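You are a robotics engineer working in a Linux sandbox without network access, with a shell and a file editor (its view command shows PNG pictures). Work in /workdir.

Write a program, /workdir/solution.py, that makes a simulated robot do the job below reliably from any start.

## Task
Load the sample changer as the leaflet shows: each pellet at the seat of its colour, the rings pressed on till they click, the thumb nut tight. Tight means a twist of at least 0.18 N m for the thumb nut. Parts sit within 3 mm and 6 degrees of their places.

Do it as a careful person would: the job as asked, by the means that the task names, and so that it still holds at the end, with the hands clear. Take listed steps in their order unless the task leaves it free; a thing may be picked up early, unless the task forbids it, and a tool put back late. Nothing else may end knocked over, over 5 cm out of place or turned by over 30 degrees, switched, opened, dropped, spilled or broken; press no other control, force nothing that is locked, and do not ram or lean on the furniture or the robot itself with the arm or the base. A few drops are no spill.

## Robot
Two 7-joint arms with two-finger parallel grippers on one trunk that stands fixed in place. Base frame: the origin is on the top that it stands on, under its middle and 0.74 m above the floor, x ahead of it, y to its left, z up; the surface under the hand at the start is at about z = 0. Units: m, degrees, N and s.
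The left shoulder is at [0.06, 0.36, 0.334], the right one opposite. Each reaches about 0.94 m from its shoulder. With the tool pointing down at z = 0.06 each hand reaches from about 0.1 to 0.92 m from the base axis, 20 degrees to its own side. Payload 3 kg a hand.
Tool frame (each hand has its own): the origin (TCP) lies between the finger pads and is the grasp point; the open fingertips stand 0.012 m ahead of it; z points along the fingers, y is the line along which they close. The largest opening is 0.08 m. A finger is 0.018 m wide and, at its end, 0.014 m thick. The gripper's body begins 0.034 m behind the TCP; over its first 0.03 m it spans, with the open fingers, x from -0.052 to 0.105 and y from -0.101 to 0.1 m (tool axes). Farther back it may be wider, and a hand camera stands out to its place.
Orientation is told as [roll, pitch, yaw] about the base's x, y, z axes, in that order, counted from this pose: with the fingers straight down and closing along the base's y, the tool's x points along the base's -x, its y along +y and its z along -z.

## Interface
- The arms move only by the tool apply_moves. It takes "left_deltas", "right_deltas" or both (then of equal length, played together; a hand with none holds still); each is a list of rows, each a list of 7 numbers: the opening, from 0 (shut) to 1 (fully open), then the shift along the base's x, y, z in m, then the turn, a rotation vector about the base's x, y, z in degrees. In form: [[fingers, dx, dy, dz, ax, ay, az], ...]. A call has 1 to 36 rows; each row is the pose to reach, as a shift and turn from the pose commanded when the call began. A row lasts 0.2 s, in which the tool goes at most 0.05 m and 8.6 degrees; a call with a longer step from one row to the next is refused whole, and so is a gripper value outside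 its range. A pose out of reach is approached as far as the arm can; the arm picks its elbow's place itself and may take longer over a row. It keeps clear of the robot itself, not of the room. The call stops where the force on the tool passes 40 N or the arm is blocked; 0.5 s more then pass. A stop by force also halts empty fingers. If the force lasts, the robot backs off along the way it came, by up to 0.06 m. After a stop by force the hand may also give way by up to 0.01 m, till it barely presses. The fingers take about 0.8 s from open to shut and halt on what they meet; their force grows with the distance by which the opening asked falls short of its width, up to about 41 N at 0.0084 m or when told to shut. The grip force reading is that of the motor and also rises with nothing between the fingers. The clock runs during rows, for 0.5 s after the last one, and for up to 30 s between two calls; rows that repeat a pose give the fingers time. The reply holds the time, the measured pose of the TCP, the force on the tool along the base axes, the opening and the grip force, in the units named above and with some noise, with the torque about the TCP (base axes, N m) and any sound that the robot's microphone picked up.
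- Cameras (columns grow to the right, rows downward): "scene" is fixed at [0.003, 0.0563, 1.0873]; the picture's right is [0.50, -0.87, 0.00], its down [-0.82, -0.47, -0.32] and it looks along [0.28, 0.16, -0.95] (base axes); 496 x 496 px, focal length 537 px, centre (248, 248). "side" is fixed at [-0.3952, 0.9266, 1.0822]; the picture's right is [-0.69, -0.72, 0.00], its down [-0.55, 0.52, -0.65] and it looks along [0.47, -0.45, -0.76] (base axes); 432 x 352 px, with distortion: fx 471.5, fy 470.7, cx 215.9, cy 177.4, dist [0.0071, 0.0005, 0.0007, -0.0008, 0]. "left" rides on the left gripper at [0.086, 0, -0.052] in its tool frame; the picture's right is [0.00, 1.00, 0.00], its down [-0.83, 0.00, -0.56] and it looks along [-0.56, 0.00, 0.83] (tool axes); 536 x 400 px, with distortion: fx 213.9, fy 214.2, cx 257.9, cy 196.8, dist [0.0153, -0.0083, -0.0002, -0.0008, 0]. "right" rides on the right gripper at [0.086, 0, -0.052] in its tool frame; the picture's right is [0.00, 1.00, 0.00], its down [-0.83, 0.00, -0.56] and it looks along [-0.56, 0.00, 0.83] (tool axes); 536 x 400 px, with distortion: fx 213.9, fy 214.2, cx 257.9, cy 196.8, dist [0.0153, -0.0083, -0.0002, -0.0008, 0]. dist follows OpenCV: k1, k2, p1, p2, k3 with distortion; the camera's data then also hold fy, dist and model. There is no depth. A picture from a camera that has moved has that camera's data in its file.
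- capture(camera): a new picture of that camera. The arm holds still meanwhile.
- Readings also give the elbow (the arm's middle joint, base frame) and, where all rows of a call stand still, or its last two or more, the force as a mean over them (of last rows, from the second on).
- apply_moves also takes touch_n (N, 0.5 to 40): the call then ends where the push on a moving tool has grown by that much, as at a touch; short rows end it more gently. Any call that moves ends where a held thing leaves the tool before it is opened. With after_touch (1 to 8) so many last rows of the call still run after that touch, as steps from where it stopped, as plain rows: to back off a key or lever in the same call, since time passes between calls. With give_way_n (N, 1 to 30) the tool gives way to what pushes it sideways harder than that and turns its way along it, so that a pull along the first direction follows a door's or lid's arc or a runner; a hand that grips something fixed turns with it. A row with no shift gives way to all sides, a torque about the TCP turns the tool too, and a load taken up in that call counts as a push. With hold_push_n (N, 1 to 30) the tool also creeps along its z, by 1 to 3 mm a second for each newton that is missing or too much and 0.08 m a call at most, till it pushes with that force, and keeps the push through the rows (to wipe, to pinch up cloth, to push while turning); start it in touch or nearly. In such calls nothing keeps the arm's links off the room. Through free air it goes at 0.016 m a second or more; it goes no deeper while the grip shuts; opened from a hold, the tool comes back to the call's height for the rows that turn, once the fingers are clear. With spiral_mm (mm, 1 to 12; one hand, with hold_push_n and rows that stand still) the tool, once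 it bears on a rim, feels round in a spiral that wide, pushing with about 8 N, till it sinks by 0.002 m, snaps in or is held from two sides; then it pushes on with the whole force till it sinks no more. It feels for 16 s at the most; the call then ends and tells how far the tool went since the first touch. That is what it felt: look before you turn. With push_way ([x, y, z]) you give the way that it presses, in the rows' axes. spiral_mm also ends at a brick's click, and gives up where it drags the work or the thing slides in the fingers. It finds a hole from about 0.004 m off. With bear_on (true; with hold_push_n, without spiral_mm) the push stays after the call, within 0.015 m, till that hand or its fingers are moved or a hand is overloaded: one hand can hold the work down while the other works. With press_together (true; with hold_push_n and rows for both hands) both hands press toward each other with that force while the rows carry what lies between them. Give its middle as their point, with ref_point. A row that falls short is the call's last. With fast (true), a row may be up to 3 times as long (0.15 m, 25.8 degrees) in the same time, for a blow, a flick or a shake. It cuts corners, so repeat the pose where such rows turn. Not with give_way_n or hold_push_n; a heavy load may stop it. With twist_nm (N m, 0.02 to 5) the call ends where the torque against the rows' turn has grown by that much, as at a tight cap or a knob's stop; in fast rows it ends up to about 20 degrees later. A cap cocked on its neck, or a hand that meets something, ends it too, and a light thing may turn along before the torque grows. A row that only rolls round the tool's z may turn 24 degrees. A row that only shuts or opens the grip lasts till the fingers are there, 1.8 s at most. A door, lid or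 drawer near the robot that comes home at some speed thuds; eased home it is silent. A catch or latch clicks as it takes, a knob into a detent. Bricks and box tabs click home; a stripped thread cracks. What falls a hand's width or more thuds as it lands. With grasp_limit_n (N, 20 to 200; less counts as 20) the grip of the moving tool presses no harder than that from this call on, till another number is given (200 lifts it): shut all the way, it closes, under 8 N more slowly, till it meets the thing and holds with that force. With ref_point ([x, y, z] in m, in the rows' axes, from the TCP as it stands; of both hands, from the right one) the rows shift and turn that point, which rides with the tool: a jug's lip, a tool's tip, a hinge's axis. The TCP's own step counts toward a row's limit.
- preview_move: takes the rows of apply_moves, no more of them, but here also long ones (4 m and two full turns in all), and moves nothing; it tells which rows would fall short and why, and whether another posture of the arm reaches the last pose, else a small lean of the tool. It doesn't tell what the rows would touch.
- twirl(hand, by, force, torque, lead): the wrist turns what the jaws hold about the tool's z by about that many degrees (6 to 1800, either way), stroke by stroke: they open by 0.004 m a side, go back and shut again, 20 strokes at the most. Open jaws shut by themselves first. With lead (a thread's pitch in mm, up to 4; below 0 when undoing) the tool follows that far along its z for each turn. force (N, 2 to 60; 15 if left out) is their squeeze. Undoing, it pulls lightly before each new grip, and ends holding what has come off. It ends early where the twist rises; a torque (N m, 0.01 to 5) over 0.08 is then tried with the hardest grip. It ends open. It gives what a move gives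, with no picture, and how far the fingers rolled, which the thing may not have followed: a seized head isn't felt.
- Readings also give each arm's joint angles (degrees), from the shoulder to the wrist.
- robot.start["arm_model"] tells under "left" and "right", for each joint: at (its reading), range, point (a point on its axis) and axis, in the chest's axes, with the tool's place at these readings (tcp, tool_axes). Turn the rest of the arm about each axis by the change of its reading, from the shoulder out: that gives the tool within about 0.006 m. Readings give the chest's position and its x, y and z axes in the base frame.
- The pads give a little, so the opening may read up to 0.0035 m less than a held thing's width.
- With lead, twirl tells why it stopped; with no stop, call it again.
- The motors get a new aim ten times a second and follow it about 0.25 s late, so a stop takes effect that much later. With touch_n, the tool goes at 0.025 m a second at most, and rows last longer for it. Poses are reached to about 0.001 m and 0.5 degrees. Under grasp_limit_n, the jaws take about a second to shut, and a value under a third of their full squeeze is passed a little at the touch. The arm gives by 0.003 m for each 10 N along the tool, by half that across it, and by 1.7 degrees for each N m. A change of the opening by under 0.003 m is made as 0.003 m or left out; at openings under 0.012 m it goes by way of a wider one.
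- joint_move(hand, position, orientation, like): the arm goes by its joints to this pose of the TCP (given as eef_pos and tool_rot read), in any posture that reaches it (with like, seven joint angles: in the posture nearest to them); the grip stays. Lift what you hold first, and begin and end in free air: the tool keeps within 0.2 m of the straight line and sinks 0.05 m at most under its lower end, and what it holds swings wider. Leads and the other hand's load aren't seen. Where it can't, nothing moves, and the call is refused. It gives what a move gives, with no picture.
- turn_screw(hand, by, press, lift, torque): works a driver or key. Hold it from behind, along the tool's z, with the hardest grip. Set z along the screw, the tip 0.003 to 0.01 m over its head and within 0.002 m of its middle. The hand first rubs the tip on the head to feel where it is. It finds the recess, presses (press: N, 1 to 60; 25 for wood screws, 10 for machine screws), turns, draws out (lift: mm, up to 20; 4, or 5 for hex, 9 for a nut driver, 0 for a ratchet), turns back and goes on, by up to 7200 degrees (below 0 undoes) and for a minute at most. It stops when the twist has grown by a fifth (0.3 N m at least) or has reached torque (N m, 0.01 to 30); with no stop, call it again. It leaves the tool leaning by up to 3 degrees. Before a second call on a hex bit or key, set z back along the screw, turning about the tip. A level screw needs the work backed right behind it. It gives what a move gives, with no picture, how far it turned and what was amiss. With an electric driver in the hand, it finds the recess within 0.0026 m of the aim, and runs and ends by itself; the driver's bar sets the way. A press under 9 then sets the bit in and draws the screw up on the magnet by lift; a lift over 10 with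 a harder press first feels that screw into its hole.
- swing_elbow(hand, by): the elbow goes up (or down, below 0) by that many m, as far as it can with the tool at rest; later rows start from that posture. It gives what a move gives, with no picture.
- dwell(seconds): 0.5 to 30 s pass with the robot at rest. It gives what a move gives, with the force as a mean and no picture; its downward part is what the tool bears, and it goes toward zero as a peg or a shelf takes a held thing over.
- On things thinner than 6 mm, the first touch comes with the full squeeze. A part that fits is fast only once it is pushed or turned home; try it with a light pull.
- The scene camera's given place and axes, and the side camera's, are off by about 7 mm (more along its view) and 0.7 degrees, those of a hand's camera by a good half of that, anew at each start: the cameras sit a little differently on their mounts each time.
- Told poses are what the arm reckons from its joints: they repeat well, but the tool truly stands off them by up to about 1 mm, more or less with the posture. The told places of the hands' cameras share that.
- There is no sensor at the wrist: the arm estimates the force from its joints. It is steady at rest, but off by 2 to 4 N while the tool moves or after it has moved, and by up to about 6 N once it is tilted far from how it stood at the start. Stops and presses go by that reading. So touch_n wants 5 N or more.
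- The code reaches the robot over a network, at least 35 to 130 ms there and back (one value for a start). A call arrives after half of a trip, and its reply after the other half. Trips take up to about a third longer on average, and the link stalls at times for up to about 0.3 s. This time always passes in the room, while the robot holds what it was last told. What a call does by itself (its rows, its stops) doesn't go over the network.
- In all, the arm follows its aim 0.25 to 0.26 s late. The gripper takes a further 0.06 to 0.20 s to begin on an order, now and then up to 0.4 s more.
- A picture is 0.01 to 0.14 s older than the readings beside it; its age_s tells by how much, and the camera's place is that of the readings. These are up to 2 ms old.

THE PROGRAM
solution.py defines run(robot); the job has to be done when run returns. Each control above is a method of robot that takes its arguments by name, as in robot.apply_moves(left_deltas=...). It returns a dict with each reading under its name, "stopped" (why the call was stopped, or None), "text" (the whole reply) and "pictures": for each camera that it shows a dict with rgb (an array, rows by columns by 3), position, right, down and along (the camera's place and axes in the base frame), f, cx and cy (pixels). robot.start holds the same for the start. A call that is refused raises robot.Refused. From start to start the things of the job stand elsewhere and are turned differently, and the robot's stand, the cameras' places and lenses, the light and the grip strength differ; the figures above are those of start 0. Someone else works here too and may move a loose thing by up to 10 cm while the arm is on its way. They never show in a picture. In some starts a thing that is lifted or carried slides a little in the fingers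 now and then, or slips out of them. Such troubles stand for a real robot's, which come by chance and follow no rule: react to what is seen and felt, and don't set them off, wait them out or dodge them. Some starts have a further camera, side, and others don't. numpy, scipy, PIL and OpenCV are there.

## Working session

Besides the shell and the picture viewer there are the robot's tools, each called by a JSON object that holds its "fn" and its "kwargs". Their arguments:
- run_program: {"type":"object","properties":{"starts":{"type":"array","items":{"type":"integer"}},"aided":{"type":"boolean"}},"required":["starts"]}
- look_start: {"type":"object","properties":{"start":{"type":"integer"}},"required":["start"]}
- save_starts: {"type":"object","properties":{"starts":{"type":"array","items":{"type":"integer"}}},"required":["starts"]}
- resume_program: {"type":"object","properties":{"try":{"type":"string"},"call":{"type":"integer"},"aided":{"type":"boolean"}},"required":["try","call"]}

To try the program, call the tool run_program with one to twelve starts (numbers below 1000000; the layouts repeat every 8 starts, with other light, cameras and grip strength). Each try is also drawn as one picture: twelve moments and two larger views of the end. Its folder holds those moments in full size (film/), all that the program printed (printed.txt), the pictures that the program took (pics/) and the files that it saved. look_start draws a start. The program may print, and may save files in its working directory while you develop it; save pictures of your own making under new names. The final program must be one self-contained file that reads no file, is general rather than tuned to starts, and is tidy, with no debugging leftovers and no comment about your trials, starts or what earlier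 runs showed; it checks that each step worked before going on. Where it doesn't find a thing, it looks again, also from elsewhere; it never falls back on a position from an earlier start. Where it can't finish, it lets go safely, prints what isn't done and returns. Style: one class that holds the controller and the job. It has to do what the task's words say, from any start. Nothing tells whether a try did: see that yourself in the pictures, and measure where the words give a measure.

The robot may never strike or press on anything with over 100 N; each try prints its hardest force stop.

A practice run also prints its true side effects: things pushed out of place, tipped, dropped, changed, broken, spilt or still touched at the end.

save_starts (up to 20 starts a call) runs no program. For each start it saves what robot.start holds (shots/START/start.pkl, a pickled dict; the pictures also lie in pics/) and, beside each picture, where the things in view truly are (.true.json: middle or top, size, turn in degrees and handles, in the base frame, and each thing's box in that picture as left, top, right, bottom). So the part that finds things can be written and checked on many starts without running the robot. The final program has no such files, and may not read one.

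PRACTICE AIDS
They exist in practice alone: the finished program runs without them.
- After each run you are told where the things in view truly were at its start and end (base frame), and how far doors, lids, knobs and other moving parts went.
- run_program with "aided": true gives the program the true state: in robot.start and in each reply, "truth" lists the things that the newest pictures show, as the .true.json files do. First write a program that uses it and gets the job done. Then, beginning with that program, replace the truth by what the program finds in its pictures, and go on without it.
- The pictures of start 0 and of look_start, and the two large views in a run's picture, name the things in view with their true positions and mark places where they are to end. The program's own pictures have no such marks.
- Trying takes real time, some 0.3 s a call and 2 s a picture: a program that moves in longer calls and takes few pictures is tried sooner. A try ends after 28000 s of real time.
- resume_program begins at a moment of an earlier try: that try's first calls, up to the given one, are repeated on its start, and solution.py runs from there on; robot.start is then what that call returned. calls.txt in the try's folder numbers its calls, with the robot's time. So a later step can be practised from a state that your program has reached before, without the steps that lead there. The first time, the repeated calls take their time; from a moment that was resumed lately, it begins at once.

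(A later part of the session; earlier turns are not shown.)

```bash
cd /workdir; grep -E "^(case|!|>)" runs/025_start104/log.txt | cut -c1-150; sed -n 108,237p src/c_view.py
```

```text
> take (left, {kind=cup colour=grey foot=[0.2432 0.7111 0.    ] score=0.1849 missed=0 error=0.01022}, [ 0.0045  0.     -0.0208  0.4712], 0)
> make_way (left, arr(2, 7))
> set_aside (left)
> take (left, {kind=cup colour=grey foot=[0.3369 0.6451 0.    ] score=0.1365 missed=0 error=0.002942}, [-0.0102  0.     -0.0178  0.5236], 0)
> look_at ([0.42  0.655 0.   ], ())
> look_at ([0.42  0.655 0.   ], (view44))
> look_at ([0.42  0.655 0.   ], (view44, view48))
case cup grey 44 48 53 0.42 0.655
> take (right, {kind=ring colour=black foot=[ 0.2602 -0.0118 -0.    ] score=0.09228 missed=0 error=0.001423}, [ 0.0034  0.     -0.0231  0.4712], 0)
> set_aside (right)
> take (right, {kind=ring colour=black foot=[0.295 0.03  0.   ] score=0.2 missed=0 error=0.003}, [-0.009   0.     -0.0156  0.5236], 0)
> look_at ([0.295 0.055 0.   ], ())
> look_at ([0.295 0.055 0.   ], (view90))
> look_at ([0.295 0.055 0.   ], (view90, view94))
case ring black 90 94 99 0.295 0.055
> take (left, {kind=pellet colour=red foot=[0.3977 0.5586 0.006 ] score=0.168 missed=0 error=0.002773}, [-0.0098  0.     -0.0169  0.5236], 3)
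> look_at ([0.17  0.755 0.   ], ())
> look_at ([0.17  0.755 0.   ], (view120))
> look_at ([0.17  0.755 0.   ], (view120, view124))
case pellet red 120 124 129 0.17 0.755
> take (right, {kind=spacer colour=grey foot=[0.4162 0.1502 0.    ] score=0.2841 missed=0 error=0.002976}, [-0.0088  0.     -0.0328  0.2618], 5)
> look_at ([ 0.445 -0.22   0.   ], ())
> look_at ([ 0.445 -0.22   0.   ], (view150))
> look_at ([ 0.445 -0.22   0.   ], (view150, view154))
case spacer grey 150 154 159 0.445 -0.22
> take (left, {kind=nut colour=black foot=[ 0.278  -0.2188  0.    ] score=0.166 missed=0 error=0.01056}, [ 0.0039  0.     -0.0222  0.4712], 5)
> make_way (left, arr(2, 7))
> set_aside (left)
! set_aside the free spot is taken
        rows, cols = view.image.shape[:2]
        grid = np.stack(np.meshgrid(np.arange(1.5, cols, 4), np.arange(1.5, rows, 4)), -1)
        rays = self.rays(view, grid)
        along = rays @ centres.T
        chords = radii ** 2 + along ** 2 - (centres ** 2).sum(1)
        heights = view.pos[2] + (along - np.sqrt(chords.clip(0))) * rays[:, 2:]
        hidden = ((along > 0) & (chords > 0) & ((heights > 0.026) | (along < 0.14))).any(1)
        clear = cv2.resize((~hidden).reshape(grid.shape[:2]).astype(np.float32), None, fx=4, fy=4)[:rows, :cols]
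        clear[:2] = clear[-2:] = clear[:, :2] = clear[:, -2:] = 0
        return np.ascontiguousarray(clear)

    @staticmethod
    def finger_balls(width, fine=False):
        """Balls that enclose both fingers at an opening, in the tool frame."""
        balls = (FINGER_OUTLINE if fine else FINGER_BALLS) + [0, width / 2, 0, 0]
        return np.vstack([balls, balls * [1, -1, 1, 1]])

    @staticmethod
    def grid(centre, half, step, z):
        """Points of a level square; the first index runs along y, the second along x."""
        line = np.arange(-half, half + step / 2, step)
        x, y = np.meshgrid(centre[0] + line, centre[1] + line)
        return np.stack([x, y, np.full_like(x, z)], -1)

    @staticmethod
    def grain(view, points):
        """The length on a level surface that one pixel spans at these points, along the line of sight."""
        sight = points - view.pos
        depth = np.maximum(sight @ view.rot[:, 2], 0)
        return np.sqrt(depth * np.linalg.norm(sight, axis=-1)) * np.linalg.norm(sight, axis=-1) / (
            np.maximum(-sight[..., 2], 1e-3) * view.focal[0])

    # ---------------------------------------------------------------- table, wall and leaflet

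    def table_seen(self, views, points):
        """Per point, in how many views the table's top shows behind it, and in how many something else."""
        table, other = np.zeros(points.shape[:-1], np.float32), np.zeros(points.shape[:-1], np.float32)
        for view in views:
            logs = np.log(cv2.medianBlur(view.smooth, 5) + 4)
            tint = logs[..., 2] - logs[..., 0]
            green = logs[..., 1] - (logs[..., 0] + logs[..., 2]) / 2
            blue = (abs(tint - TABLE_TINT - 0.04) < 0.19) & (abs(green) < 0.1)
            blue = cv2.morphologyEx(blue.astype(np.float32), cv2.MORPH_OPEN, np.ones((7, 7), np.uint8))
            pixels = self.project(view, points)
            steep = (view.pos[2] - points[..., 2]) > 0.22 * np.linalg.norm(view.pos - points, axis=-1)
            usable = (self.sample(view.clear, pixels) > 0.99) & steep
            shows = self.sample(blue, pixels) > 0.5
            table += usable & shows
            other += usable & ~shows
        return table, other

    def find_wall(self, views):
        """Fits the table's top to the views; the wall stands along its far edge."""
        step = 0.01
        points = self.grid((0.3, 0), 1.3, step, 0)
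        table, other = self.table_seen(views, points)
        evidence = np.minimum(table, 2) - 0.25 * np.minimum(other, 3) * (table == 0)
        middle = (len(points) - 1) / 2
        best = -np.inf
        for degrees in np.arange(-80, 80, 1.0):
            matrix = cv2.getRotationMatrix2D((middle, middle), degrees, 1)
            box = tuple(int(round(side / step)) for side in TABLE_SIZE)
            score = cv2.boxFilter(cv2.warpAffine(evidence.astype(np.float32), matrix, evidence.shape), -1, box,
                                  borderType=cv2.BORDER_CONSTANT)
            _, top, _, place = cv2.minMaxLoc(score)
            if top > best:
                best = top
                axes = self.turn("z", np.radians(degrees))
                self.table = Bag(yaw=np.radians(degrees), axes=axes,
                                 centre=[0.3, 0, 0] + axes @ np.r_[np.array(place) - middle, 0] * step)
        cells = self.grid((0, 0), max(TABLE_SIZE) / 2, 0.025, 0.015).reshape(-1, 3)
        cells = cells @ self.table.axes.T + self.table.centre
        self.cells = cells[self.on_table(cells) & ~self.under_robot(cells)]
        self.unseen = np.ones(len(self.cells))
        table, other = self.table_seen(views, self.cells * [1, 1, 0])
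        self.bare = table > other

    def on_table(self, points, margin=0.0):
        local = (points - self.table.centre) @ self.table.axes
        return (abs(local[..., :2]) < np.array(TABLE_SIZE) / 2 - margin).all(-1)

    def under_robot(self, points):
        feet = np.vstack([STAND_BALLS[:1]] + [arm.foot[arm.foot[:, 2] < 0.03] for arm in self.arms.values()])
        return (cdist(points[:, :2], feet[:, :2]) < feet[:, 3]).any(1)

    def find_leaflet(self, views):
        """Finds the leaning sheet as the slope behind which no view shows the table, then fits its borders."""
        step, (width, depth, height) = 0.008, LEAFLET_SIZE
        levels = np.linspace(0.01, height - 0.04, 6)
        feet = self.grid((0, 0), 0.72, step, 0) @ self.table.axes.T + self.table.centre
        free = [(self.table_seen(views, feet + z * UP)[0] > 0).astype(np.float32) for z in levels]
        found = []
        for angle in np.radians(np.arange(-40, 40.1, 2.0)):
            local = self.grid((0, 0), 0.32, step, 0) @ self.turn("z", angle)
            score = 0
            for z, layer in zip(levels, free):
                ahead, beside = z * depth / height - local[..., 0], abs(local[..., 1]) - width / 2
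                sheet = (abs(ahead) < 0.008) & (beside < -0.008)
                front = (abs(ahead - 0.028) < 0.008) & (beside < 0)
                sides = (abs(ahead) < 0.02) & (abs(beside - 0.02) < 0.012)
                kernel = front / front.sum() + 0.5 * sides / sides.sum() - 1.5 * sheet / sheet.sum()
                score = score + cv2.filter2D(layer, -1, kernel.astype(np.float32), borderType=cv2.BORDER_CONSTANT)
            _, top, _, (col, row) = cv2.minMaxLoc(np.where(self.on_table(feet, 0.1), score, -9))
            found.append((top / len(levels), *feet[row, col, :2], angle + self.table.yaw))
        score, *pose = max(found)
        if score < 0.3:
            return
        corners = np.array([[0, width / 2, 0.005], [0, -width / 2, 0.005],
                            [depth, -width / 2, height], [depth, width / 2, height]])
        borders = np.repeat(np.roll(corners, -1, 0) - corners, 30, 0)
        points = np.repeat(corners, 30, 0) + borders * np.tile(np.linspace(0.03, 0.97, 30), 4)[:, None]
        plain = [Bag(**vars(view) | {"smooth": cv2.medianBlur(view.image.clip(0, 255).astype(np.uint8), 7)
                                     .astype(np.float32)}) for view in views]
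        pose, _, _ = self.fit(plain, lambda view, _: (points, borders), self.image_on_table, pose,
                              (0.02, 0.02, 0.08), (12, 9, 7, 5, 4))
        self.leaflet = Bag(foot=np.r_[pose[:2], 0], axes=self.turn("z", pose[2]))

    def image_on_table(self, view, pose, points):
        """Pixels of the points of a thing that stands at x, y, turned by an angle."""
        return self.project(view, points @ self.turn("z", pose[2]).T + [pose[0], pose[1], 0])

    def behind_leaflet(self, view, points):
        """Whether the sheet stands between the camera and the points."""
        if self.leaflet is None:
            return np.zeros(points.shape[:-1], bool)
        width, depth, height = LEAFLET_SIZE
        eye, local = ((p - self.leaflet.foot) @ self.leaflet.axes for p in (view.pos, points))
        front_eye, front = (p @ [-height, 0, depth] - 0.003 for p in (eye, local))
        cross = eye + (local - eye) * (front_eye / (front_eye - front + 1e-12))[..., None]
        return (front_eye * front < 0) & (abs(cross[..., 1]) < width / 2 + 0.012) & (cross[..., 2] < height + 0.02)
```

```bash
cd /workdir; cat src/g_job.py
```

```text
    # ---------------------------------------------------------------- taking parts

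    @staticmethod
    def sites_of(kind):
        return list(SEATS) if kind in ("cup", "pellet", "ring") else [STUD]

    def belongs(self, part, site):
        return part.kind != "pellet" or part.colour == self.changer.colours[site]

    def place_of(self, kind, site):
        """Where the middle of a part's foot is to be."""
        pose = self.changer.pose
        return np.r_[(pose if site == STUD else self.seat_centres(pose)[site])[:2], SHAPES[kind].rest]

    def grips_for(self, kind):
        """The grips that a part can be taken with: the upright one first, last those with the pads' edges."""
        shape = SHAPES[kind]
        grips = [(0, 0, shape.grasp)]
        grips += [(degrees, 0, shape.grasp + 0.002) for degrees in (-15, 15, -30, 30, -45)]
        grips += [(30, 0.005, shape.grasp + 0.002), (-45, -0.005, shape.grasp + 0.002)]
        grips += [(degrees, 0.0135 * np.sign(degrees), max(shape.wall + 0.002, 0.0165))
                  for degrees in (12, 19, 27, -47, -54)]
        return [np.r_[self.turn("y", np.radians(degrees)) @ [ahead, 0, -height], np.radians(degrees)]
                for degrees, ahead, height in grips]

    def off_centre(self, grip):
        """Whether the pads hold a part only with their edges."""
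        return abs((grip[:3] @ self.turn("y", grip[3]))[0]) > 0.009

    def fit_to_place(self, kind, grip):
        """Whether a grip will do to put a part in its place; the nut takes an upright hand."""
        return not self.off_centre(grip) and (kind != "nut" or abs(grip[3]) < 0.05)

    def ways_to_take(self, arm, part, grip):
        opening = 2 * SHAPES[part.kind].radius + 0.014
        return self.approaches(arm, part.foot, grip, opening, PICK_RISE, Bag(kind=part.kind, grip=grip), part, True)

    def ways_to_place(self, arm, held, site, loaded=True):
        """The approaches to a site; for the nut, those are cheap that leave the hand room to turn."""
        shape = SHAPES[held.kind]
        rise = max(shape.entry + 0.03 - shape.rest, 0.045)
        ways = self.approaches(arm, self.place_of(held.kind, site), held.grip, 2 * shape.radius + 0.008, rise, held,
                               "nut")
        if held.kind == "nut":
            rolls = (cdist(ways.top[:, :6], ways.top[:, :6]) < 1e-6).sum(1) / len(self.rolled(arm, arm.q[None]))
            ways.cost += 12 * (1 - rolls) + 4 * loaded * (1 - self.winding(arm, ways.top) / 3.2).clip(0)
        return ways

    def ways_on_to(self, arm, part, grip, site):
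        """The ways to take a part, with the cost of going on from each to its site."""
        ways = self.ways_to_take(arm, part, grip)
        later = self.ways_to_place(arm, Bag(kind=part.kind, grip=grip), site)
        ways.cost += (self.distances(ways.top, later.top) + later.cost).min(1, initial=12)
        return ways

    def placing_costs(self, kind, site, grips):
        """Per arm and grip, what it costs to put a part at a site."""
        return np.array([[self.ways_to_place(arm, Bag(kind=kind, grip=grip), site).cost.min(initial=np.inf)
                          if self.fit_to_place(kind, grip) else np.inf for grip in grips]
                         for arm in self.arms.values()])

    def wanted_parts(self, kind, sites):
        """The known parts for these sites; searches the table while there is none."""
        for count in range(14):
            parts = [part for part in self.parts if part.kind == kind and any(self.belongs(part, s) for s in sites)]
            if parts:
                return parts
            if count == 7:
                self.unseen[:] = 1
            self.take_stock(self.look_elsewhere())
        raise RuntimeError(f"no {kind} is to be seen")

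    def choose(self, kind, sites):
        """The arm, the part, the grip and the site that suit best for the next move.

        A part that one grip can't both take and place is set down on the way for another.
        """
        def costs_of(parts, sites, grips):
            take = np.array([[[self.ways_to_take(arm, part, grip).cost.min(initial=60) + 0.8 * (arm.pos[2] > 0.24)
                               + 30 * max(0.1 - part.score, 0) for grip in grips] for arm in arms] for part in parts])
            place = np.array([self.placing_costs(kind, site, grips) for site in sites])
            place = np.minimum(place, 7 + place.min((1, 2), keepdims=True)).clip(0, 60)
            return take[:, None] + place + [(index > 0) + index / 3 for index in range(len(grips))]

        parts, arms, grips = self.wanted_parts(kind, sites), list(self.arms.values()), self.grips_for(kind)
        costs = costs_of(parts, sites, grips[:1])
        least = costs.min((2, 3)) + 200 * ~np.array([[self.belongs(part, site) for site in sites] for part in parts])
        i, j = min(zip(*linear_sum_assignment(least)), key=lambda pair: least[pair])
        costs = costs[i, j] if least[i, j] < 5.5 else costs_of([parts[i]], [sites[j]], grips)[0, 0]
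        if costs.min() > 9 and self.make_room(parts[i]):
            return self.choose(kind, sites)
        if costs.min() >= 60:
            self.lose_track(parts[i])
            raise RuntimeError(f"no hand can get at the {kind}")
        arm, grip = np.unravel_index(costs.argmin(), costs.shape)
        return arms[arm], parts[i], grips[grip], sites[j]

    def tool_for(self, arm, grip, foot):
        """The pose of the tool, facing as it does now, in which a gripped part stands upright at a place."""
        rot = self.attitude(np.arctan2(-arm.rot[0, 1], arm.rot[1, 1]), -grip[3])
        return foot - rot @ TOOL_DOWN @ grip[:3], rot

    def lose_track(self, part):
        self.parts = [known for known in self.parts if known is not part]
        self.suspect(part.foot)

    def take(self, arm, part, grip, site):
        """Picks a part up; raises if it isn't where it was seen, or isn't caught."""
        kind, shape = part.kind, SHAPES[part.kind]
        opening = 2 * shape.radius + 0.014
        for _ in range(3):
            planned = part.foot.copy()
            self.set_fingers(arm, opening)
            self.go(arm, self.ways_on_to(arm, part, grip, site))
            above = self.look(arm.name)
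            self.take_stock(above)
            if part.kind != kind or not self.belongs(part, site):
                raise RuntimeError(f"what was taken for a {kind} is another part")
            found = self.match_part(above, kind, part.foot, 9)
            if not found or found.score < 0:
                self.lose_track(part)
                raise RuntimeError(f"the {kind} isn't where it was seen")
            part.foot, _ = self.locate(above, kind, found.foot, 0.0056)
            if np.linalg.norm(part.foot - planned) < 0.008:
                break
        pos, rot = self.tool_for(arm, grip, part.foot)
        top, start = pos - PICK_RISE * rot[:, 2], arm.q
        if not self.come_down(arm, pos, rot):
            arm.shunned = np.vstack([arm.shunned, start])
            self.reach(arm, top)
            raise RuntimeError(f"the fingers didn't get round the {kind}")
        foot, support = self.locate(self.look(arm.name), kind, part.foot, 0.0048)
        self.set_fingers(arm, 0)
        if abs(arm.width - 2 * shape.radius + 0.001) > 0.004:
            arm.shunned = np.vstack([arm.shunned, start])
            self.set_fingers(arm, opening)
            self.reach(arm, top)
            raise RuntimeError(f"the {kind} wasn't caught")
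        offset = ((foot if support > 0.4 else part.foot) - arm.pos) @ arm.rot @ TOOL_DOWN
        self.parts = [known for known in self.parts if known is not part]
        arm.held = Bag(kind=kind, colour=part.colour, grip=np.r_[offset * [1, 0, 1], grip[3]], site=site, tries=0)
        self.reach(arm, top, within=0.005, step=0.015)

    # ---------------------------------------------------------------- putting parts in place

    def sight_grip(self, arm, view):
        grip, support = self.measure_grip(view, arm.held)
        if support > 0.35:
            arm.held.grip = grip
        return support > 0.35

    def let_go(self, arm, rise):
        """Opens the fingers a little and draws them straight up."""
        held, arm.held = arm.held, None
        self.set_fingers(arm, 2 * SHAPES[held.kind].radius + 0.008)
        self.reach(arm, arm.pos + rise * UP, within=0.004, step=0.015)

    def set_aside(self, arm):
        """Stands the held part on a free spot, where it can be taken with the grip that suits its site best."""
        held, shape = arm.held, SHAPES[arm.held.kind]
        grips = self.grips_for(held.kind)
        costs = self.placing_costs(held.kind, held.site, grips) + np.arange(len(grips))
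        taker, grip = np.unravel_index(costs.argmin(), costs.shape)
        taker, grip = self.arms[HANDS[taker]], grips[grip]
        size = COVER_RADIUS if held.kind == "cover" else shape.radius
        home = np.r_[self.changer.pose[:2] - self.slid[:2], PLATE_RADIUS, 0]
        columns, spots = np.vstack([self.columns(), home]), self.cells * [1, 1, 0]
        room = np.minimum((cdist(spots[:, :2], columns[:, :2]) - columns[:, 2]).min(1) - 0.02,
                          cdist(spots, spots[~self.bare]).min(1, initial=1)) - size
        spots = spots[(room > 0.025) & self.on_table(spots, size + 0.06)]
        handy = sum(abs(np.linalg.norm((spots - each.shoulder)[:, :2], axis=1) - 0.42) for each in (arm, taker))
        for spot in spots[np.argsort(handy + 0.4 * np.linalg.norm(spots - arm.pos, axis=1))][:120:3]:
            part = Bag(kind=held.kind, colour=held.colour, foot=spot, score=0.2, missed=0, error=0.003)
            ways = self.approaches(arm, spot, held.grip, 2 * shape.radius + 0.008, PICK_RISE, held)
            if ways.cost.min(initial=9) < 4 and self.ways_to_take(taker, part, grip).cost.min(initial=9) < 3.5:
                break
        else:
            raise RuntimeError(f"there is no free spot for the {held.kind}")
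        self.go(arm, ways)
        view = self.look(arm.name)
        self.sight_grip(arm, view)
        self.take_stock(view)
        if any(np.linalg.norm((known.foot - spot)[:2]) < size + 0.04 for known in self.parts):
            raise RuntimeError("the free spot is taken")
        pos, rot = self.tool_for(arm, held.grip, spot)
        self.reach(arm, pos + 0.012 * UP, rot, touch_n=TOUCH_FORCE)
        self.move(arm, pos - 0.005 * UP, step=0.0015, touch_n=TOUCH_FORCE)
        self.let_go(arm, PICK_RISE)
        self.parts.append(part)

    def line_up(self, arm, site):
        """Brings the held part over its site and measures both; tells whether this arm can put it there."""
        held = arm.held
        for _ in range(4):
            ways = self.ways_to_place(arm, held, site)
            if not len(ways.cost) or not self.fit_to_place(held.kind, held.grip):
                return False
            planned, lean = self.place_of(held.kind, site), held.grip[3]
            self.go(arm, ways)
            view = self.look(arm.name)
            if not self.sight_grip(arm, view):
                return False
            if not self.follow_changer(view):
                self.search_changer(arm)
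            elif np.linalg.norm(self.place_of(held.kind, site) - planned) < 0.005 and abs(held.grip[3] - lean) < 0.06:
                return True
        raise RuntimeError("the changer isn't where it was seen")

    def lower(self, arm, pos, depth):
        """Lowers the held part till the tool is within depth of a place; feels for the way in if it stops short."""
        for _ in range(3):
            if arm.pos[2] > pos[2] + 0.018:
                if not self.move(arm, arm.pos - 0.011 * UP, step=0.0012, touch_n=TOUCH_FORCE)["stopped"]:
                    self.move(arm, np.r_[arm.pos[:2], pos[2] + 0.004], step=0.004, touch_n=TOUCH_FORCE)
            if arm.pos[2] < pos[2] + 0.018:
                self.move(arm, np.r_[arm.pos[:2], pos[2] - 0.004], step=0.0012, touch_n=TOUCH_FORCE)
            if arm.pos[2] < pos[2] + depth:
                return True
            self.move(arm, hold_push_n=10, spiral_mm=3, push_way=[0, 0, -1])
            if arm.pos[2] < pos[2] + depth:
                return True
        return False

    def come_down(self, arm, pos, rot):
        """Brings the tool down to a place by touch, and makes up on the last stretch for its drift to the side."""
        short = pos + (0.012 * UP if arm.held else -0.028 * rot[:, 2])
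        if not self.reach(arm, short, rot, within=0.003, touch_n=TOUCH_FORCE):
            return False
        stopped = self.move(arm, pos + 0.3 * (arm.pos - short), step=0.003, touch_n=TOUCH_FORCE)["stopped"]
        return np.linalg.norm(arm.pos - pos) < (0.002 if stopped else 0.003)

    def place(self, arm):
        """Puts the held part in its place, or aside for another grip."""
        held, shape = arm.held, SHAPES[arm.held.kind]
        held.tries += 1
        if held.tries > 3 or not self.line_up(arm, held.site):
            return self.set_aside(arm)
        pos, rot = self.tool_for(arm, held.grip, self.place_of(held.kind, held.site))
        top, start, clicks = arm.pos.copy(), arm.q, self.clicks
        entry = pos + (shape.entry - shape.rest) * UP
        if not self.come_down(arm, entry + 0.003 * UP, rot):
            arm.shunned = np.vstack([arm.shunned, start])
            self.reach(arm, top)
            raise RuntimeError(f"the {held.kind} didn't get down to its place")
        if held.kind == "nut":
            home = self.start_thread(arm, entry)
        else:
            home = self.lower(arm, pos, 0.0045 if held.kind == "ring" else 0.002)
        if not home and self.clicks == clicks:
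            self.reach(arm, np.r_[arm.pos[:2], top[2]], step=0.01)
            raise RuntimeError(f"the {held.kind} didn't go home")
        if held.kind == "ring" and self.clicks == clicks:
            self.push(arm)
        self.let_go(arm, top[2] - arm.pos[2])
        self.sites[held.site].append(held.kind)
        self.inspect(self.look(arm.name), held.kind, held.site)
        if held.kind == "ring" and self.clicks == clicks:
            self.press_ring(held.site)

    def push(self, arm):
        """Presses down with the force that a ring needs to click, and eases off again."""
        self.move(arm, arm.pos - 0.02 * UP, step=0.0015, touch_n=SNAP_FORCE)
        self.move(arm, arm.pos + 0.002 * UP)

    def press_ring(self, site):
        """Presses a ring that lies on its cup home with the fingertips."""
        shape, clicks = SHAPES["ring"], self.clicks
        grip = np.array([0, 0, -shape.height - 0.012, 0])
        for _ in range(3):
            place = self.place_of("ring", site)
            arm, ways = self.cheapest({name: self.approaches(arm, place + 0.008 * UP, grip, 0.022, 0.04)
                                       for name, arm in self.arms.items()})
            self.set_fingers(arm, 0.022)
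            self.go(arm, ways)
            top = arm.pos.copy()
            self.follow_changer(self.look(arm.name))
            pos, rot = self.tool_for(arm, grip, self.place_of("ring", site))
            self.come_down(arm, pos + 0.007 * UP, rot)
            self.push(arm)
            self.reach(arm, top, step=0.015)
            if self.clicks > clicks or self.inspect(self.look(arm.name), "ring", site)[2] < place[2] + 0.001:
                return
        self.sites[site].remove("ring")
        raise RuntimeError("a ring doesn't click")

    def start_thread(self, arm, entry):
        """Sets the nut on the stud and gives it a first turn under a light push; tells whether it took."""
        self.move(arm, np.r_[arm.pos[:2], entry[2] - 0.006], step=0.001, touch_n=6)
        if abs(arm.pos[2] - entry[2] + 0.001) > 0.0025:
            return False
        axis = arm.rot @ TOOL_DOWN @ arm.held.grip[:3] * [1, 1, 0]
        turn = self.turn("z", -min(self.winding(arm, arm.q[None])[0] - 0.15, 3.0))
        self.move(arm, rot=turn @ arm.rot, hold_push_n=5, ref_point=axis.tolist())
        return True

    @staticmethod
    def winding(arm, q):
        """How far the last joint can still turn the tool clockwise, seen from above."""
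        return q[:, 6] - arm.low[6] if arm.name == "left" else arm.high[6] - q[:, 6]

    def tighten(self):
        """Runs the nut down till it resists twice in a row while it sits on the cover's hub."""
        shape, grip = SHAPES["nut"], self.grips_for("nut")[0]
        opening, twist, resisted = 2 * shape.radius + 0.012, LEAST_TWIST, 0
        ways = {name: self.ways_to_place(arm, Bag(kind="nut", grip=grip), STUD, loaded=False)
                for name, arm in self.arms.items()}
        arm = min(self.arms.values(), key=lambda arm: ways[arm.name].cost.min(initial=np.inf) + 8 * arm.pos[2])
        self.set_fingers(arm, opening)
        self.go(arm, ways[arm.name])
        top = arm.pos.copy()
        foot = self.inspect(self.look(arm.name), "nut", STUD)
        pos, rot = self.tool_for(arm, grip, np.r_[self.changer.pose[:2], foot[2]])
        if self.come_down(arm, pos, rot):
            self.set_fingers(arm, 0)
            twist = np.clip(TWIST_PER_SQUEEZE * arm.squeeze, LEAST_TWIST, MOST_TWIST)
            turns = (foot[2] - shape.rest) / THREAD_PITCH
            while turns > -2.5 and resisted < 2:
                by = 30 if resisted else 360 if turns > 1.5 else 120
                reply = self.read(self.robot.twirl(hand=arm.name, by=by, force=15, torque=float(twist),
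                                                   lead=THREAD_PITCH * 1000))
                arm.fingers = arm.width / FULL_OPENING
                resisted = resisted + 1 if "twist" in str(reply["stopped"]) else 0
                turns -= max(reply.get("fingers rolled", by), 20) / 360
                pos[2] = shape.rest + shape.grasp + max(turns, 0) * THREAD_PITCH
                if np.linalg.norm(arm.pos - pos) > 0.0015:
                    self.move(arm, pos, self.tool_for(arm, grip, foot)[1], touch_n=TOUCH_FORCE)
        self.set_fingers(arm, opening)
        self.reach(arm, np.r_[arm.pos[:2], top[2]], step=0.015)
        self.tight = resisted == 2 and self.inspect(self.look(arm.name), "nut", STUD)[2] < shape.rest + 0.002
        if not self.tight:
            raise RuntimeError("the nut isn't tight yet")

    def shows(self, view, kind, site):
        """Where a view shows the foot of a part that is in its place, or None."""
        place = self.place_of(kind, site)
        rises = np.arange(0, 0.0101 if kind == "nut" else 0.0041, 0.002)
        foot, support = max((self.fit_part([view], kind, place + rise * UP, (0.0005, 0.0005, 0.002))
                             for rise in rises), key=lambda fit: fit[1])
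        right = kind != "pellet" or self.colour_of(view, kind, foot) == self.changer.colours[site]
        return foot if support > 0.35 and right and np.linalg.norm((foot - place)[:2]) < 0.0025 else None

    def inspect(self, view, kind, site):
        """Where the foot of a part that was put in place shows; raises if further views don't show it either."""
        views = [view]
        while True:
            self.follow_changer(views[-1])
            foot = self.shows(views[-1], kind, site)
            if foot is not None:
                return foot
            if len(views) == 3:
                break
            views.append(self.look_at(self.changer.pose, views))
        self.sites[site].remove(kind)
        self.miss(kind, self.changer.colours[site], self.place_of(kind, site))
        raise RuntimeError(f"the {kind} doesn't show in its place")

    # ---------------------------------------------------------------- making room

    def taking_cost(self, part, grips):
        return min(self.ways_to_take(arm, part, grip).cost.min(initial=60)
                   for arm in self.arms.values() for grip in grips)

    def ways_to_slide(self, shift):
        """The arm and its approaches to the stud with which the changer can be slid by a shift, or None."""
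        centre = np.r_[self.changer.pose[:2], 0]
        way = centre + np.outer(np.linspace(0.3, 1, 4), shift)
        columns = self.loose_columns()
        local = (way - self.leaflet.foot) @ self.leaflet.axes
        if ((cdist(way[:, :2], columns[:, :2]) < columns[:, 2] + PLATE_RADIUS + 0.006).any()
                or ((local[:, 0] > -0.12) & (abs(local[:, 1]) < LEAFLET_SIZE[0] / 2 + 0.12)).any()
                or self.under_robot(way[-1] + self.circle(PLATE_RADIUS + 0.01, 0)[0]).any()
                or not self.on_table(way[-1], PLATE_RADIUS)):
            return None
        options = {}
        for name, arm in self.arms.items():
            ways = self.approaches(arm, centre, STUD_GRIP, STUD_OPENING, PICK_RISE)
            if len(ways.top):
                end = self.follow(arm, ways.bottom, shift)
                spare = self.gaps(arm, end, STUD_OPENING, working=True)[0]
                ways.cost += np.where((spare > 0.005) & (self.leeway(arm, end) > 0.06), self.strain(arm, end), 99)
            options[name] = ways
        arm, ways = self.cheapest(options)
        good = ways.cost < 20
        return (arm, Bag(top=ways.top[good], bottom=ways.bottom[good], cost=ways.cost[good])) if good.any() else None

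    def make_room(self, part):
        """Slides the changer away from a part that it hems in, if that helps; tells whether it did."""
        home, grips = self.changer.pose, self.grips_for(part.kind)
        away = np.r_[home[:2] - part.foot[:2], 0]
        if np.linalg.norm(away) > 0.24 or self.slid.any():
            return False
        best, least = None, self.taking_cost(part, grips) - 2
        for length in (0.045, 0.075, 0.105):
            for angle in np.radians([0, -25, 25, -50, 50, -75, 75]):
                shift = self.turn("z", angle) @ away * length / np.linalg.norm(away)
                if 30 * length < least and self.ways_to_slide(shift):
                    self.changer.pose = home + np.r_[shift, 0]
                    cost = self.taking_cost(part, grips) + 30 * length
                    self.changer.pose = home
                    if cost < least - 0.5:
                        best, least = shift, cost
        if best is not None:
            self.hemmed = part
            self.slide_changer(best)
        return best is not None

    def slide_changer(self, shift):
        """Takes the changer by its stud and slides it along the table."""
        plan = self.ways_to_slide(shift)
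        if plan is None:
            raise RuntimeError("the changer has no room to slide")
        arm, ways = plan
        self.set_fingers(arm, STUD_OPENING)
        self.go(arm, ways)
        view, planned = self.look(arm.name), self.changer.pose
        self.take_stock(view)
        if not self.follow_changer(view):
            self.search_changer(arm)
        if np.linalg.norm((self.changer.pose - planned)[:2]) > 0.01 or not self.ways_to_slide(shift):
            raise RuntimeError("things aren't where they were seen")
        pos, rot = self.tool_for(arm, STUD_GRIP, np.r_[self.changer.pose[:2], 0])
        if self.come_down(arm, pos, rot):
            self.set_fingers(arm, 0)
            start = arm.pos.copy()
            if arm.width > 0.004:
                self.move(arm, start + shift, step=0.004, touch_n=SLIDE_FORCE)
            self.set_fingers(arm, STUD_OPENING)
            gone = (arm.pos - start) * [1, 1, 0]
            self.slid, self.changer.pose = self.slid + gone, self.changer.pose + np.r_[gone, 0]
        self.reach(arm, arm.pos + PICK_RISE * UP, within=0.004, step=0.015)
        if not self.follow_changer(self.look(arm.name)):
            self.search_changer(arm)

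    def slide_back(self):
        """Returns the changer to where it stood, as far as there is room."""
        for share in (1, 0.8, 0.6):
            if self.ways_to_slide(-share * self.slid):
                self.slide_changer(-share * self.slid)
                if share == 1 and np.linalg.norm(self.slid) > 0.015:
                    raise RuntimeError("the changer isn't back in its place")
                break
        self.slid = np.zeros(3)

    # ---------------------------------------------------------------- the job

    def open_sites(self, kind):
        return [site for site in self.sites_of(kind) if kind not in self.sites[site]]

    def persist(self, action, done, tries):
        """Repeats an action till something is done, whatever sets it back, but only so often."""
        for _ in range(tries):
            if not done():
                try:
                    action()
                except (RuntimeError, self.robot.Refused) as setback:
                    print(f"Setback: {setback}.")
        if not done():
            raise RuntimeError("too many setbacks")

    def advance(self, kind):
        """Takes the next move in a step of the leaflet."""
        if not self.open_sites(kind):
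            return self.tighten()
        if not any(arm.held for arm in self.arms.values()):
            if self.slid.any() and not any(part is self.hemmed for part in self.parts):
                return self.slide_back()
            self.take(*self.choose(kind, self.open_sites(kind)))
        self.place(next(arm for arm in self.arms.values() if arm.held))

    def withdraw(self):
        """Puts down what a hand still holds and takes the hands well clear of the table."""
        for arm in self.arms.values():
            try:
                if arm.held:
                    self.set_aside(arm)
                if arm.pos[2] < 0.24 and self.changer is not None:
                    q = self.free_stations(arm, 0.26)
                    self.travel(arm, q, self.strain(arm, q))
            except (RuntimeError, self.robot.Refused) as setback:
                print(f"Setback: {setback}.")

    def run(self):
        try:
            self.survey()
            for kind in SHAPES:
                self.persist(lambda: self.advance(kind), lambda: self.tight if kind == "nut" else not self.open_sites(kind),
                             10 + 3 * len(self.sites_of(kind)))
            print("The sample changer is loaded and the thumb nut is tight.")
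        except (RuntimeError, self.robot.Refused) as reason:
            missing = [f"{len(self.open_sites(kind))} x {kind}" for kind in SHAPES if self.open_sites(kind)]
            print(f"Giving up: {reason}. Not done: {', '.join(missing + ['tightening the nut'])}.")
        self.withdraw()


def run(robot):
    SampleChangerJob(robot).run()
```

```bash
cd /workdir; cat src/f_move.py
```

```text
    # ---------------------------------------------------------------- moving

    def move(self, arm, pos=None, rot=None, step=0.03, **options):
        """Takes the tool along a straight line, in rows of about a step at the most; gives the reply."""
        shift = np.zeros(3) if pos is None else pos - arm.pos
        turn = np.zeros(3) if rot is None else Rotation.from_matrix(rot @ arm.rot.T).as_rotvec(degrees=True)
        count = min(int(max(np.linalg.norm(shift) / step, np.linalg.norm(turn) / 6)) + 1, 36)
        rows = np.c_[np.full(count, arm.fingers), np.outer(np.arange(1, count + 1) / count, np.r_[shift, turn])]
        reply = self.read(self.robot.apply_moves(**{arm.name + "_deltas": rows.tolist()}, **options))
        self.check_hold(arm, reply)
        return reply

    def reach(self, arm, pos, rot=None, within=0.002, **options):
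        """Moves the tool to a place and makes up for what it falls short; tells whether it is there."""
        for _ in range(3):
            stopped = self.move(arm, pos, rot, **options)["stopped"]
            if stopped or np.linalg.norm(arm.pos - pos) < within:
                break
        return np.linalg.norm(arm.pos - pos) < max(within, 0.002)

    def set_fingers(self, arm, width):
        arm.fingers = min(width / FULL_OPENING, 1.0)
        self.move(arm)

    def check_hold(self, arm, reply):
        """Raises if the part has left the fingers, and marks where to look for it."""
        if arm.held and (arm.width < 2 * SHAPES[arm.held.kind].radius - 0.008 or "left the" in str(reply["stopped"])):
            held, arm.held = arm.held, None
            self.miss(held.kind, held.colour, arm.pos)
            raise RuntimeError(f"the {held.kind} slipped out of the fingers")

    def travel(self, arm, goals, costs):
        """Brings an arm by joint moves to one of some postures, a cheap one if it can; tells whether it got there."""
        picked = []
        costs = costs + 0.5 * self.distances(goals, arm.q[None])[:, 0]
        for i in np.argsort(costs):
            if len(picked) < 16 and (self.distances(goals[i:i + 1], goals[picked]) > 0.25).all():
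                picked.append(i)
        goals, costs = goals[picked], 2 * costs[picked] - self.distances(goals[picked], arm.q[None])[:, 0]
        for _ in range(3 if picked else 0):
            good = costs < costs[0] + 3
            path = (self.route(arm, goals[good], costs[good], 0.35 if arm.held else 0.7, 14)
                    or self.route(arm, goals, costs, 1.0, 50))
            if path is None:
                return False
            legs = []
            for first, second in zip([arm.q] + path, path):
                count = 1 + int((abs(second - first) / np.r_[[0.7] * 6, 2.2]).max())
                legs += list(np.linspace(first, second, count + 1)[1:])
            if all(self.swing(arm, q) for q in legs):
                return True
            costs = costs + 4 * (self.distances(goals, path[-1][None])[:, 0] < 0.3)
            goals, costs = goals[np.argsort(costs)], np.sort(costs)
        return False

    def swing(self, arm, q):
        """One joint move, or rows along the same way if that is refused; tells whether it ended as asked."""
        pos, rot = self.tool_pose(arm, q[None])
        angles = Rotation.from_matrix(rot[0] @ TOOL_DOWN).as_euler("xyz", degrees=True)
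        try:
            reply, leeway = self.robot.joint_move(hand=arm.name, position=pos[0].tolist(), orientation=angles.tolist(),
                                                  like=np.degrees(q).tolist()), 0.2
        except self.robot.Refused:
            count = min(2 + int(abs(q - arm.q).sum() / 0.07), 36)
            places, turns = self.tool_pose(arm, np.linspace(arm.q, q, count + 1)[1:])
            turns = Rotation.from_matrix(turns @ arm.rot.T).as_rotvec(degrees=True)
            rows = np.c_[np.full(count, arm.fingers), places - arm.pos, turns]
            reply, leeway = self.robot.apply_moves(**{arm.name + "_deltas": rows.tolist()}), 0.45
        self.check_hold(arm, self.read(reply))
        return not reply["stopped"] and abs(arm.q - q).max() < leeway and np.linalg.norm(arm.pos - pos[0]) < 0.012

    def free_stations(self, arm, lowest):
        q = self.stations(arm)
        q = q[self.tool_pose(arm, q)[0][:, 2] > lowest]
        spare, gap = self.gaps(arm, q, FULL_OPENING, arm.held)
        return q[(spare > 0.025) & (gap > 0.03) & (self.distances(q, arm.shunned) > 0.3).all(1)]

    def make_way(self, arm, needed):
        """Sends the other arm to wait high up, away from the changer and from some postures that this one needs."""
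        idle = self.other(arm)
        q = np.vstack([idle.q, self.free_stations(idle, 0.26)])
        centres, radii = self.balls(idle, q)
        busy = np.linspace(arm.shoulder, np.r_[self.changer.pose[:2], 0.15], 5)
        busy = np.vstack([busy, busy + 0.3 * UP, np.linspace(arm.shoulder, [0, 0, 0.3], 3)])
        room = self.ball_gap(centres[:, ELBOW_BALL:], radii[ELBOW_BALL:], busy, 0)
        own, sizes = self.body(arm, needed, FULL_OPENING, arm.held)
        spare = self.ball_gap(centres, self.padded(radii), own.reshape(-1, 3), np.tile(sizes, len(needed)))
        costs = 25 * (0.3 - room).clip(0) + 200 * (0.04 - spare).clip(0) + 0.5 * self.strain(idle, q)
        if costs[0] > costs.min() + 1.5 or spare[0] < min(0.015, spare.max() - 0.005):
            self.travel(idle, q[1:], costs[1:])

    def go(self, arm, ways):
        """Brings an arm to the upper end of one of the best of some approaches."""
        idle = self.other(arm)
        costs = ways.cost + 0.5 * self.distances(ways.top, arm.q[None])[:, 0]
        for attempt in range(3 if len(costs) else 0):
            best = costs.argmin()
            ends = np.array([ways.top[best], ways.bottom[best]])
            sweep = np.vstack([np.linspace(arm.q, ends[0], 6), ends[1]])
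            if attempt or self.arm_gap(idle, *self.body(arm, sweep, FULL_OPENING, arm.held)).min() < 0.04:
                self.make_way(arm, ends)
            clear = np.minimum(*(self.arm_gap(idle, *self.body(arm, q, arm.width, arm.held))
                                 for q in (ways.top, ways.bottom))) > 0
            if self.travel(arm, ways.top[clear], ways.cost[clear]):
                return
            costs += 5 * (self.distances(ways.top, ends[:1])[:, 0] < 0.6)
        arm.shunned = np.vstack([arm.shunned, ways.top[np.argsort(ways.cost)[:6]]])
        raise RuntimeError(f"the {arm.name} arm finds no free way")

    # ---------------------------------------------------------------- looking

    def look(self, camera):
        if camera in HANDS:
            self.check_hold(self.arms[camera], self.read(self.robot.dwell(seconds=0.5)))
        return self.make_view(camera, self.robot.capture(camera=camera)["pictures"][camera])

    def suspect(self, place):
        """Marks the table round a place as worth a new look."""
        apart = np.linalg.norm(self.cells[:, :2] - place[:2], axis=1)
        self.unseen = 0.1 * self.unseen + np.exp(-(apart / 0.11) ** 2) + 0.02 * np.exp(-apart / 0.3)

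    def miss(self, kind, colour, place):
        """Notes that a part has gone astray near a place."""
        self.missing.append(Bag(kind=kind, colour=colour, place=place.copy()))
        self.suspect(place)

    def prospect(self, arm, q):
        """The chances that the hand's camera would have in a posture."""
        pos, rot = self.tool_pose(arm, q[None])
        view = Bag(**vars(arm.lens), tool_pos=pos[0], tool_rot=rot[0])
        self.pose_camera(view, arm.calibration)
        posts = [[0, 0, 0.04, 0.9]] + [[*each.shoulder[:2], 0.08, 0.42] for each in self.arms.values()]
        return self.chances(view) * ~self.screened(view.pos, self.cells, posts)

    def look_elsewhere(self, lowest=0.15):
        """Takes a hand's camera to where it shows the most of what is unseen; gives the view."""
        options = []
        for arm in self.arms.values():
            q = self.free_stations(arm, lowest)[:250]
            gains = np.array([self.prospect(arm, each) @ self.unseen for each in q])
            away = self.distances(q, arm.q[None])[:, 0]
            gains *= self.random.uniform(0.85, 1, len(q)) * (away > 0.2) / (1 + 0.15 * away)
            options += [(gains[i], arm, q[i]) for i in np.argsort(-gains)[:3]]
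        for _, arm, q in sorted(options, key=lambda option: -option[0]):
            if self.travel(arm, q[None], np.zeros(1)):
                self.unseen *= 1 - 0.4 * self.prospect(arm, q)
                return self.look(arm.name)
            arm.shunned = np.vstack([arm.shunned, q])
        raise RuntimeError("no camera can be brought to a new place")

    def survey(self):
        """Finds the wall, the leaflet, the changer and the loose parts."""
        pictures = self.robot.start["pictures"]
        views = [self.make_view(name, picture) for name, picture in pictures.items()]
        self.find_wall(views)
        for view in views:
            if view.name in HANDS:
                arm = self.arms[view.name]
                arm.lens = Bag(name=view.name, focal=view.focal, centre=view.centre, dist=view.dist,
                               clear=np.ones_like(view.clear))
                self.reach(arm, np.r_[arm.pos[:2], max(arm.pos[2], 0.34)], within=0.01)
        sightings = []
        for count in range(18):
            views.append(self.look_elsewhere(0.33))
            self.unseen *= 1 - self.chances(views[-1])
            sightings.append(self.spot_changer(views[-1]))
            if count % 3 == 2:
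                views += [self.look(name) for name in pictures if name not in HANDS]
                sightings.append(self.spot_changer(views[-1]))
            if count >= 5 and any(sightings):
                self.find_leaflet(views)
                if self.leaflet is not None:
                    break
        else:
            raise RuntimeError("the leaflet or the changer isn't to be seen")
        self.changer = max(filter(None, sightings), key=lambda seen: seen.support)
        self.find_wall(views)
        for view in sorted(views, key=lambda view: view.name in HANDS):
            self.take_stock(view)
        for arm in self.arms.values():
            self.calibrate_hand(arm)
        for _ in range(3):
            if all(sum(part.kind == kind for part in self.parts) >= len(self.sites_of(kind)) for kind in SHAPES):
                break
            self.take_stock(self.look_elsewhere())

    def viewpoints(self, arm, place, earlier=()):
        """Postures from which the hand's camera shows a place and its surroundings, as approaches with no way down.

        Those cost more that are like some earlier views.
        """
        offsets = np.vstack([np.zeros(3), self.circle(0.04, 0, 5)[0], self.circle(0.08, 0.02, 7)[0]])
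        centre = np.r_[place[:2], 0]
        spots = np.vstack([centre + offsets + z * UP for z in (0.145, 0.19)])
        q = np.vstack([self.rolled(arm, self.postures(arm, spot, TOOL_DOWN, 0.6), 25) for spot in spots])
        ways = self.descents(arm, q, np.zeros(3), FULL_OPENING, arm.held)
        if len(ways.top):
            pos, rot = self.tool_pose(arm, ways.top)
            ahead, aside = np.einsum("nj,njk->kn", centre - pos, rot)[:2] * [[-1], [1]]
            ways.cost += (np.hypot(ahead + 0.015, 0.7 * aside) / 0.05) ** 2
            ways.cost += 5 * (self.gaps(arm, ways.top, FULL_OPENING, arm.held, working=True)[1] < 0.025)
            for view in earlier:
                ways.cost += 4 * np.exp(3 * (rot[:, :, 0] @ view.tool_rot[:, 0] - 1))
                ways.cost += 1.5 * np.exp(-(np.linalg.norm(pos - view.tool_pos, axis=1) / 0.04) ** 2)
        return ways

    def cheapest(self, options):
        """Of the approaches that each arm has, by its name, the arm and the approaches that suit best."""
        def cost(arm):
            ways = options[arm.name]
            return (ways.cost + 0.5 * self.distances(ways.top, arm.q[None])[:, 0]).min(initial=np.inf)

        arm = min(self.arms.values(), key=cost)
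        return arm, options[arm.name]

    def look_at(self, place, earlier=()):
        """Takes a hand's camera close to a place, on another side than in some earlier views; gives the view."""
        arm, ways = self.cheapest({name: self.viewpoints(arm, place, earlier) for name, arm in self.arms.items()})
        if not len(ways.cost):
            self.suspect(place)
            return self.look_elsewhere()
        self.set_fingers(arm, FULL_OPENING)
        self.go(arm, ways)
        return self.look(arm.name)

    def calibrate_hand(self, arm):
        """Looks at the changer from four sides to learn how the camera sits on this hand."""
        views, given = [], arm.calibration
        for _ in range(12):
            self.go(arm, self.viewpoints(arm, self.changer.pose, views))
            before, view = self.changer.pose, self.look(arm.name)
            if not self.follow_changer(view):
                self.search_changer(arm)
                continue
            view.seats = self.image_of_changer(view, self.changer.pose, self.seat_centres() + SEAT_TOP * UP)
            moved = np.linalg.norm(self.changer.pose[:2] - before[:2]) > 0.03
            views = [view] if moved else views[-3:] + [view]
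            if len(views) == 4:
                pose = self.calibrate(arm, views, self.changer.pose)
                checks = [self.fit_changer(view, pose) for view in views]
                if all(support > 0.5 and np.linalg.norm(fit[:2] - pose[:2]) < 0.001 for fit, support in checks):
                    self.changer.pose, arm.calibrated = pose, True
                    return self.take_stock(view)
                arm.calibration = given
        raise RuntimeError(f"the {arm.name} hand's camera doesn't show the changer well")

    def follow_changer(self, view, within=0.15):
        """Measures the changer anew; tells whether the view shows it."""
        pose, support = self.fit_changer(view, np.r_[self.changer.pose[:3], 0])
        if support < 0.55 or not self.arms[view.name].calibrated:
            seen = self.spot_changer(view, self.changer.pose, within)
            if seen is not None and seen.support > support - 0.1:
                seen.pose[2] += seen.colours.index(self.changer.colours[0]) * 2 * np.pi / 5
                pose, support = self.fit_changer(view, seen.pose)
        if support > 0.4:
            self.changer.pose = pose
        return support > 0.4

    def search_changer(self, arm):
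        """Looks for the changer from elsewhere, when it doesn't show from where this arm is."""
        arm.shunned = np.vstack([arm.shunned, arm.q])
        self.suspect(self.changer.pose)
        for _ in range(8):
            view = self.look_elsewhere(0.25)
            if self.follow_changer(view, 0.4):
                return
            self.unseen *= 1 - self.chances(view)
        raise RuntimeError("the changer isn't to be seen")
```

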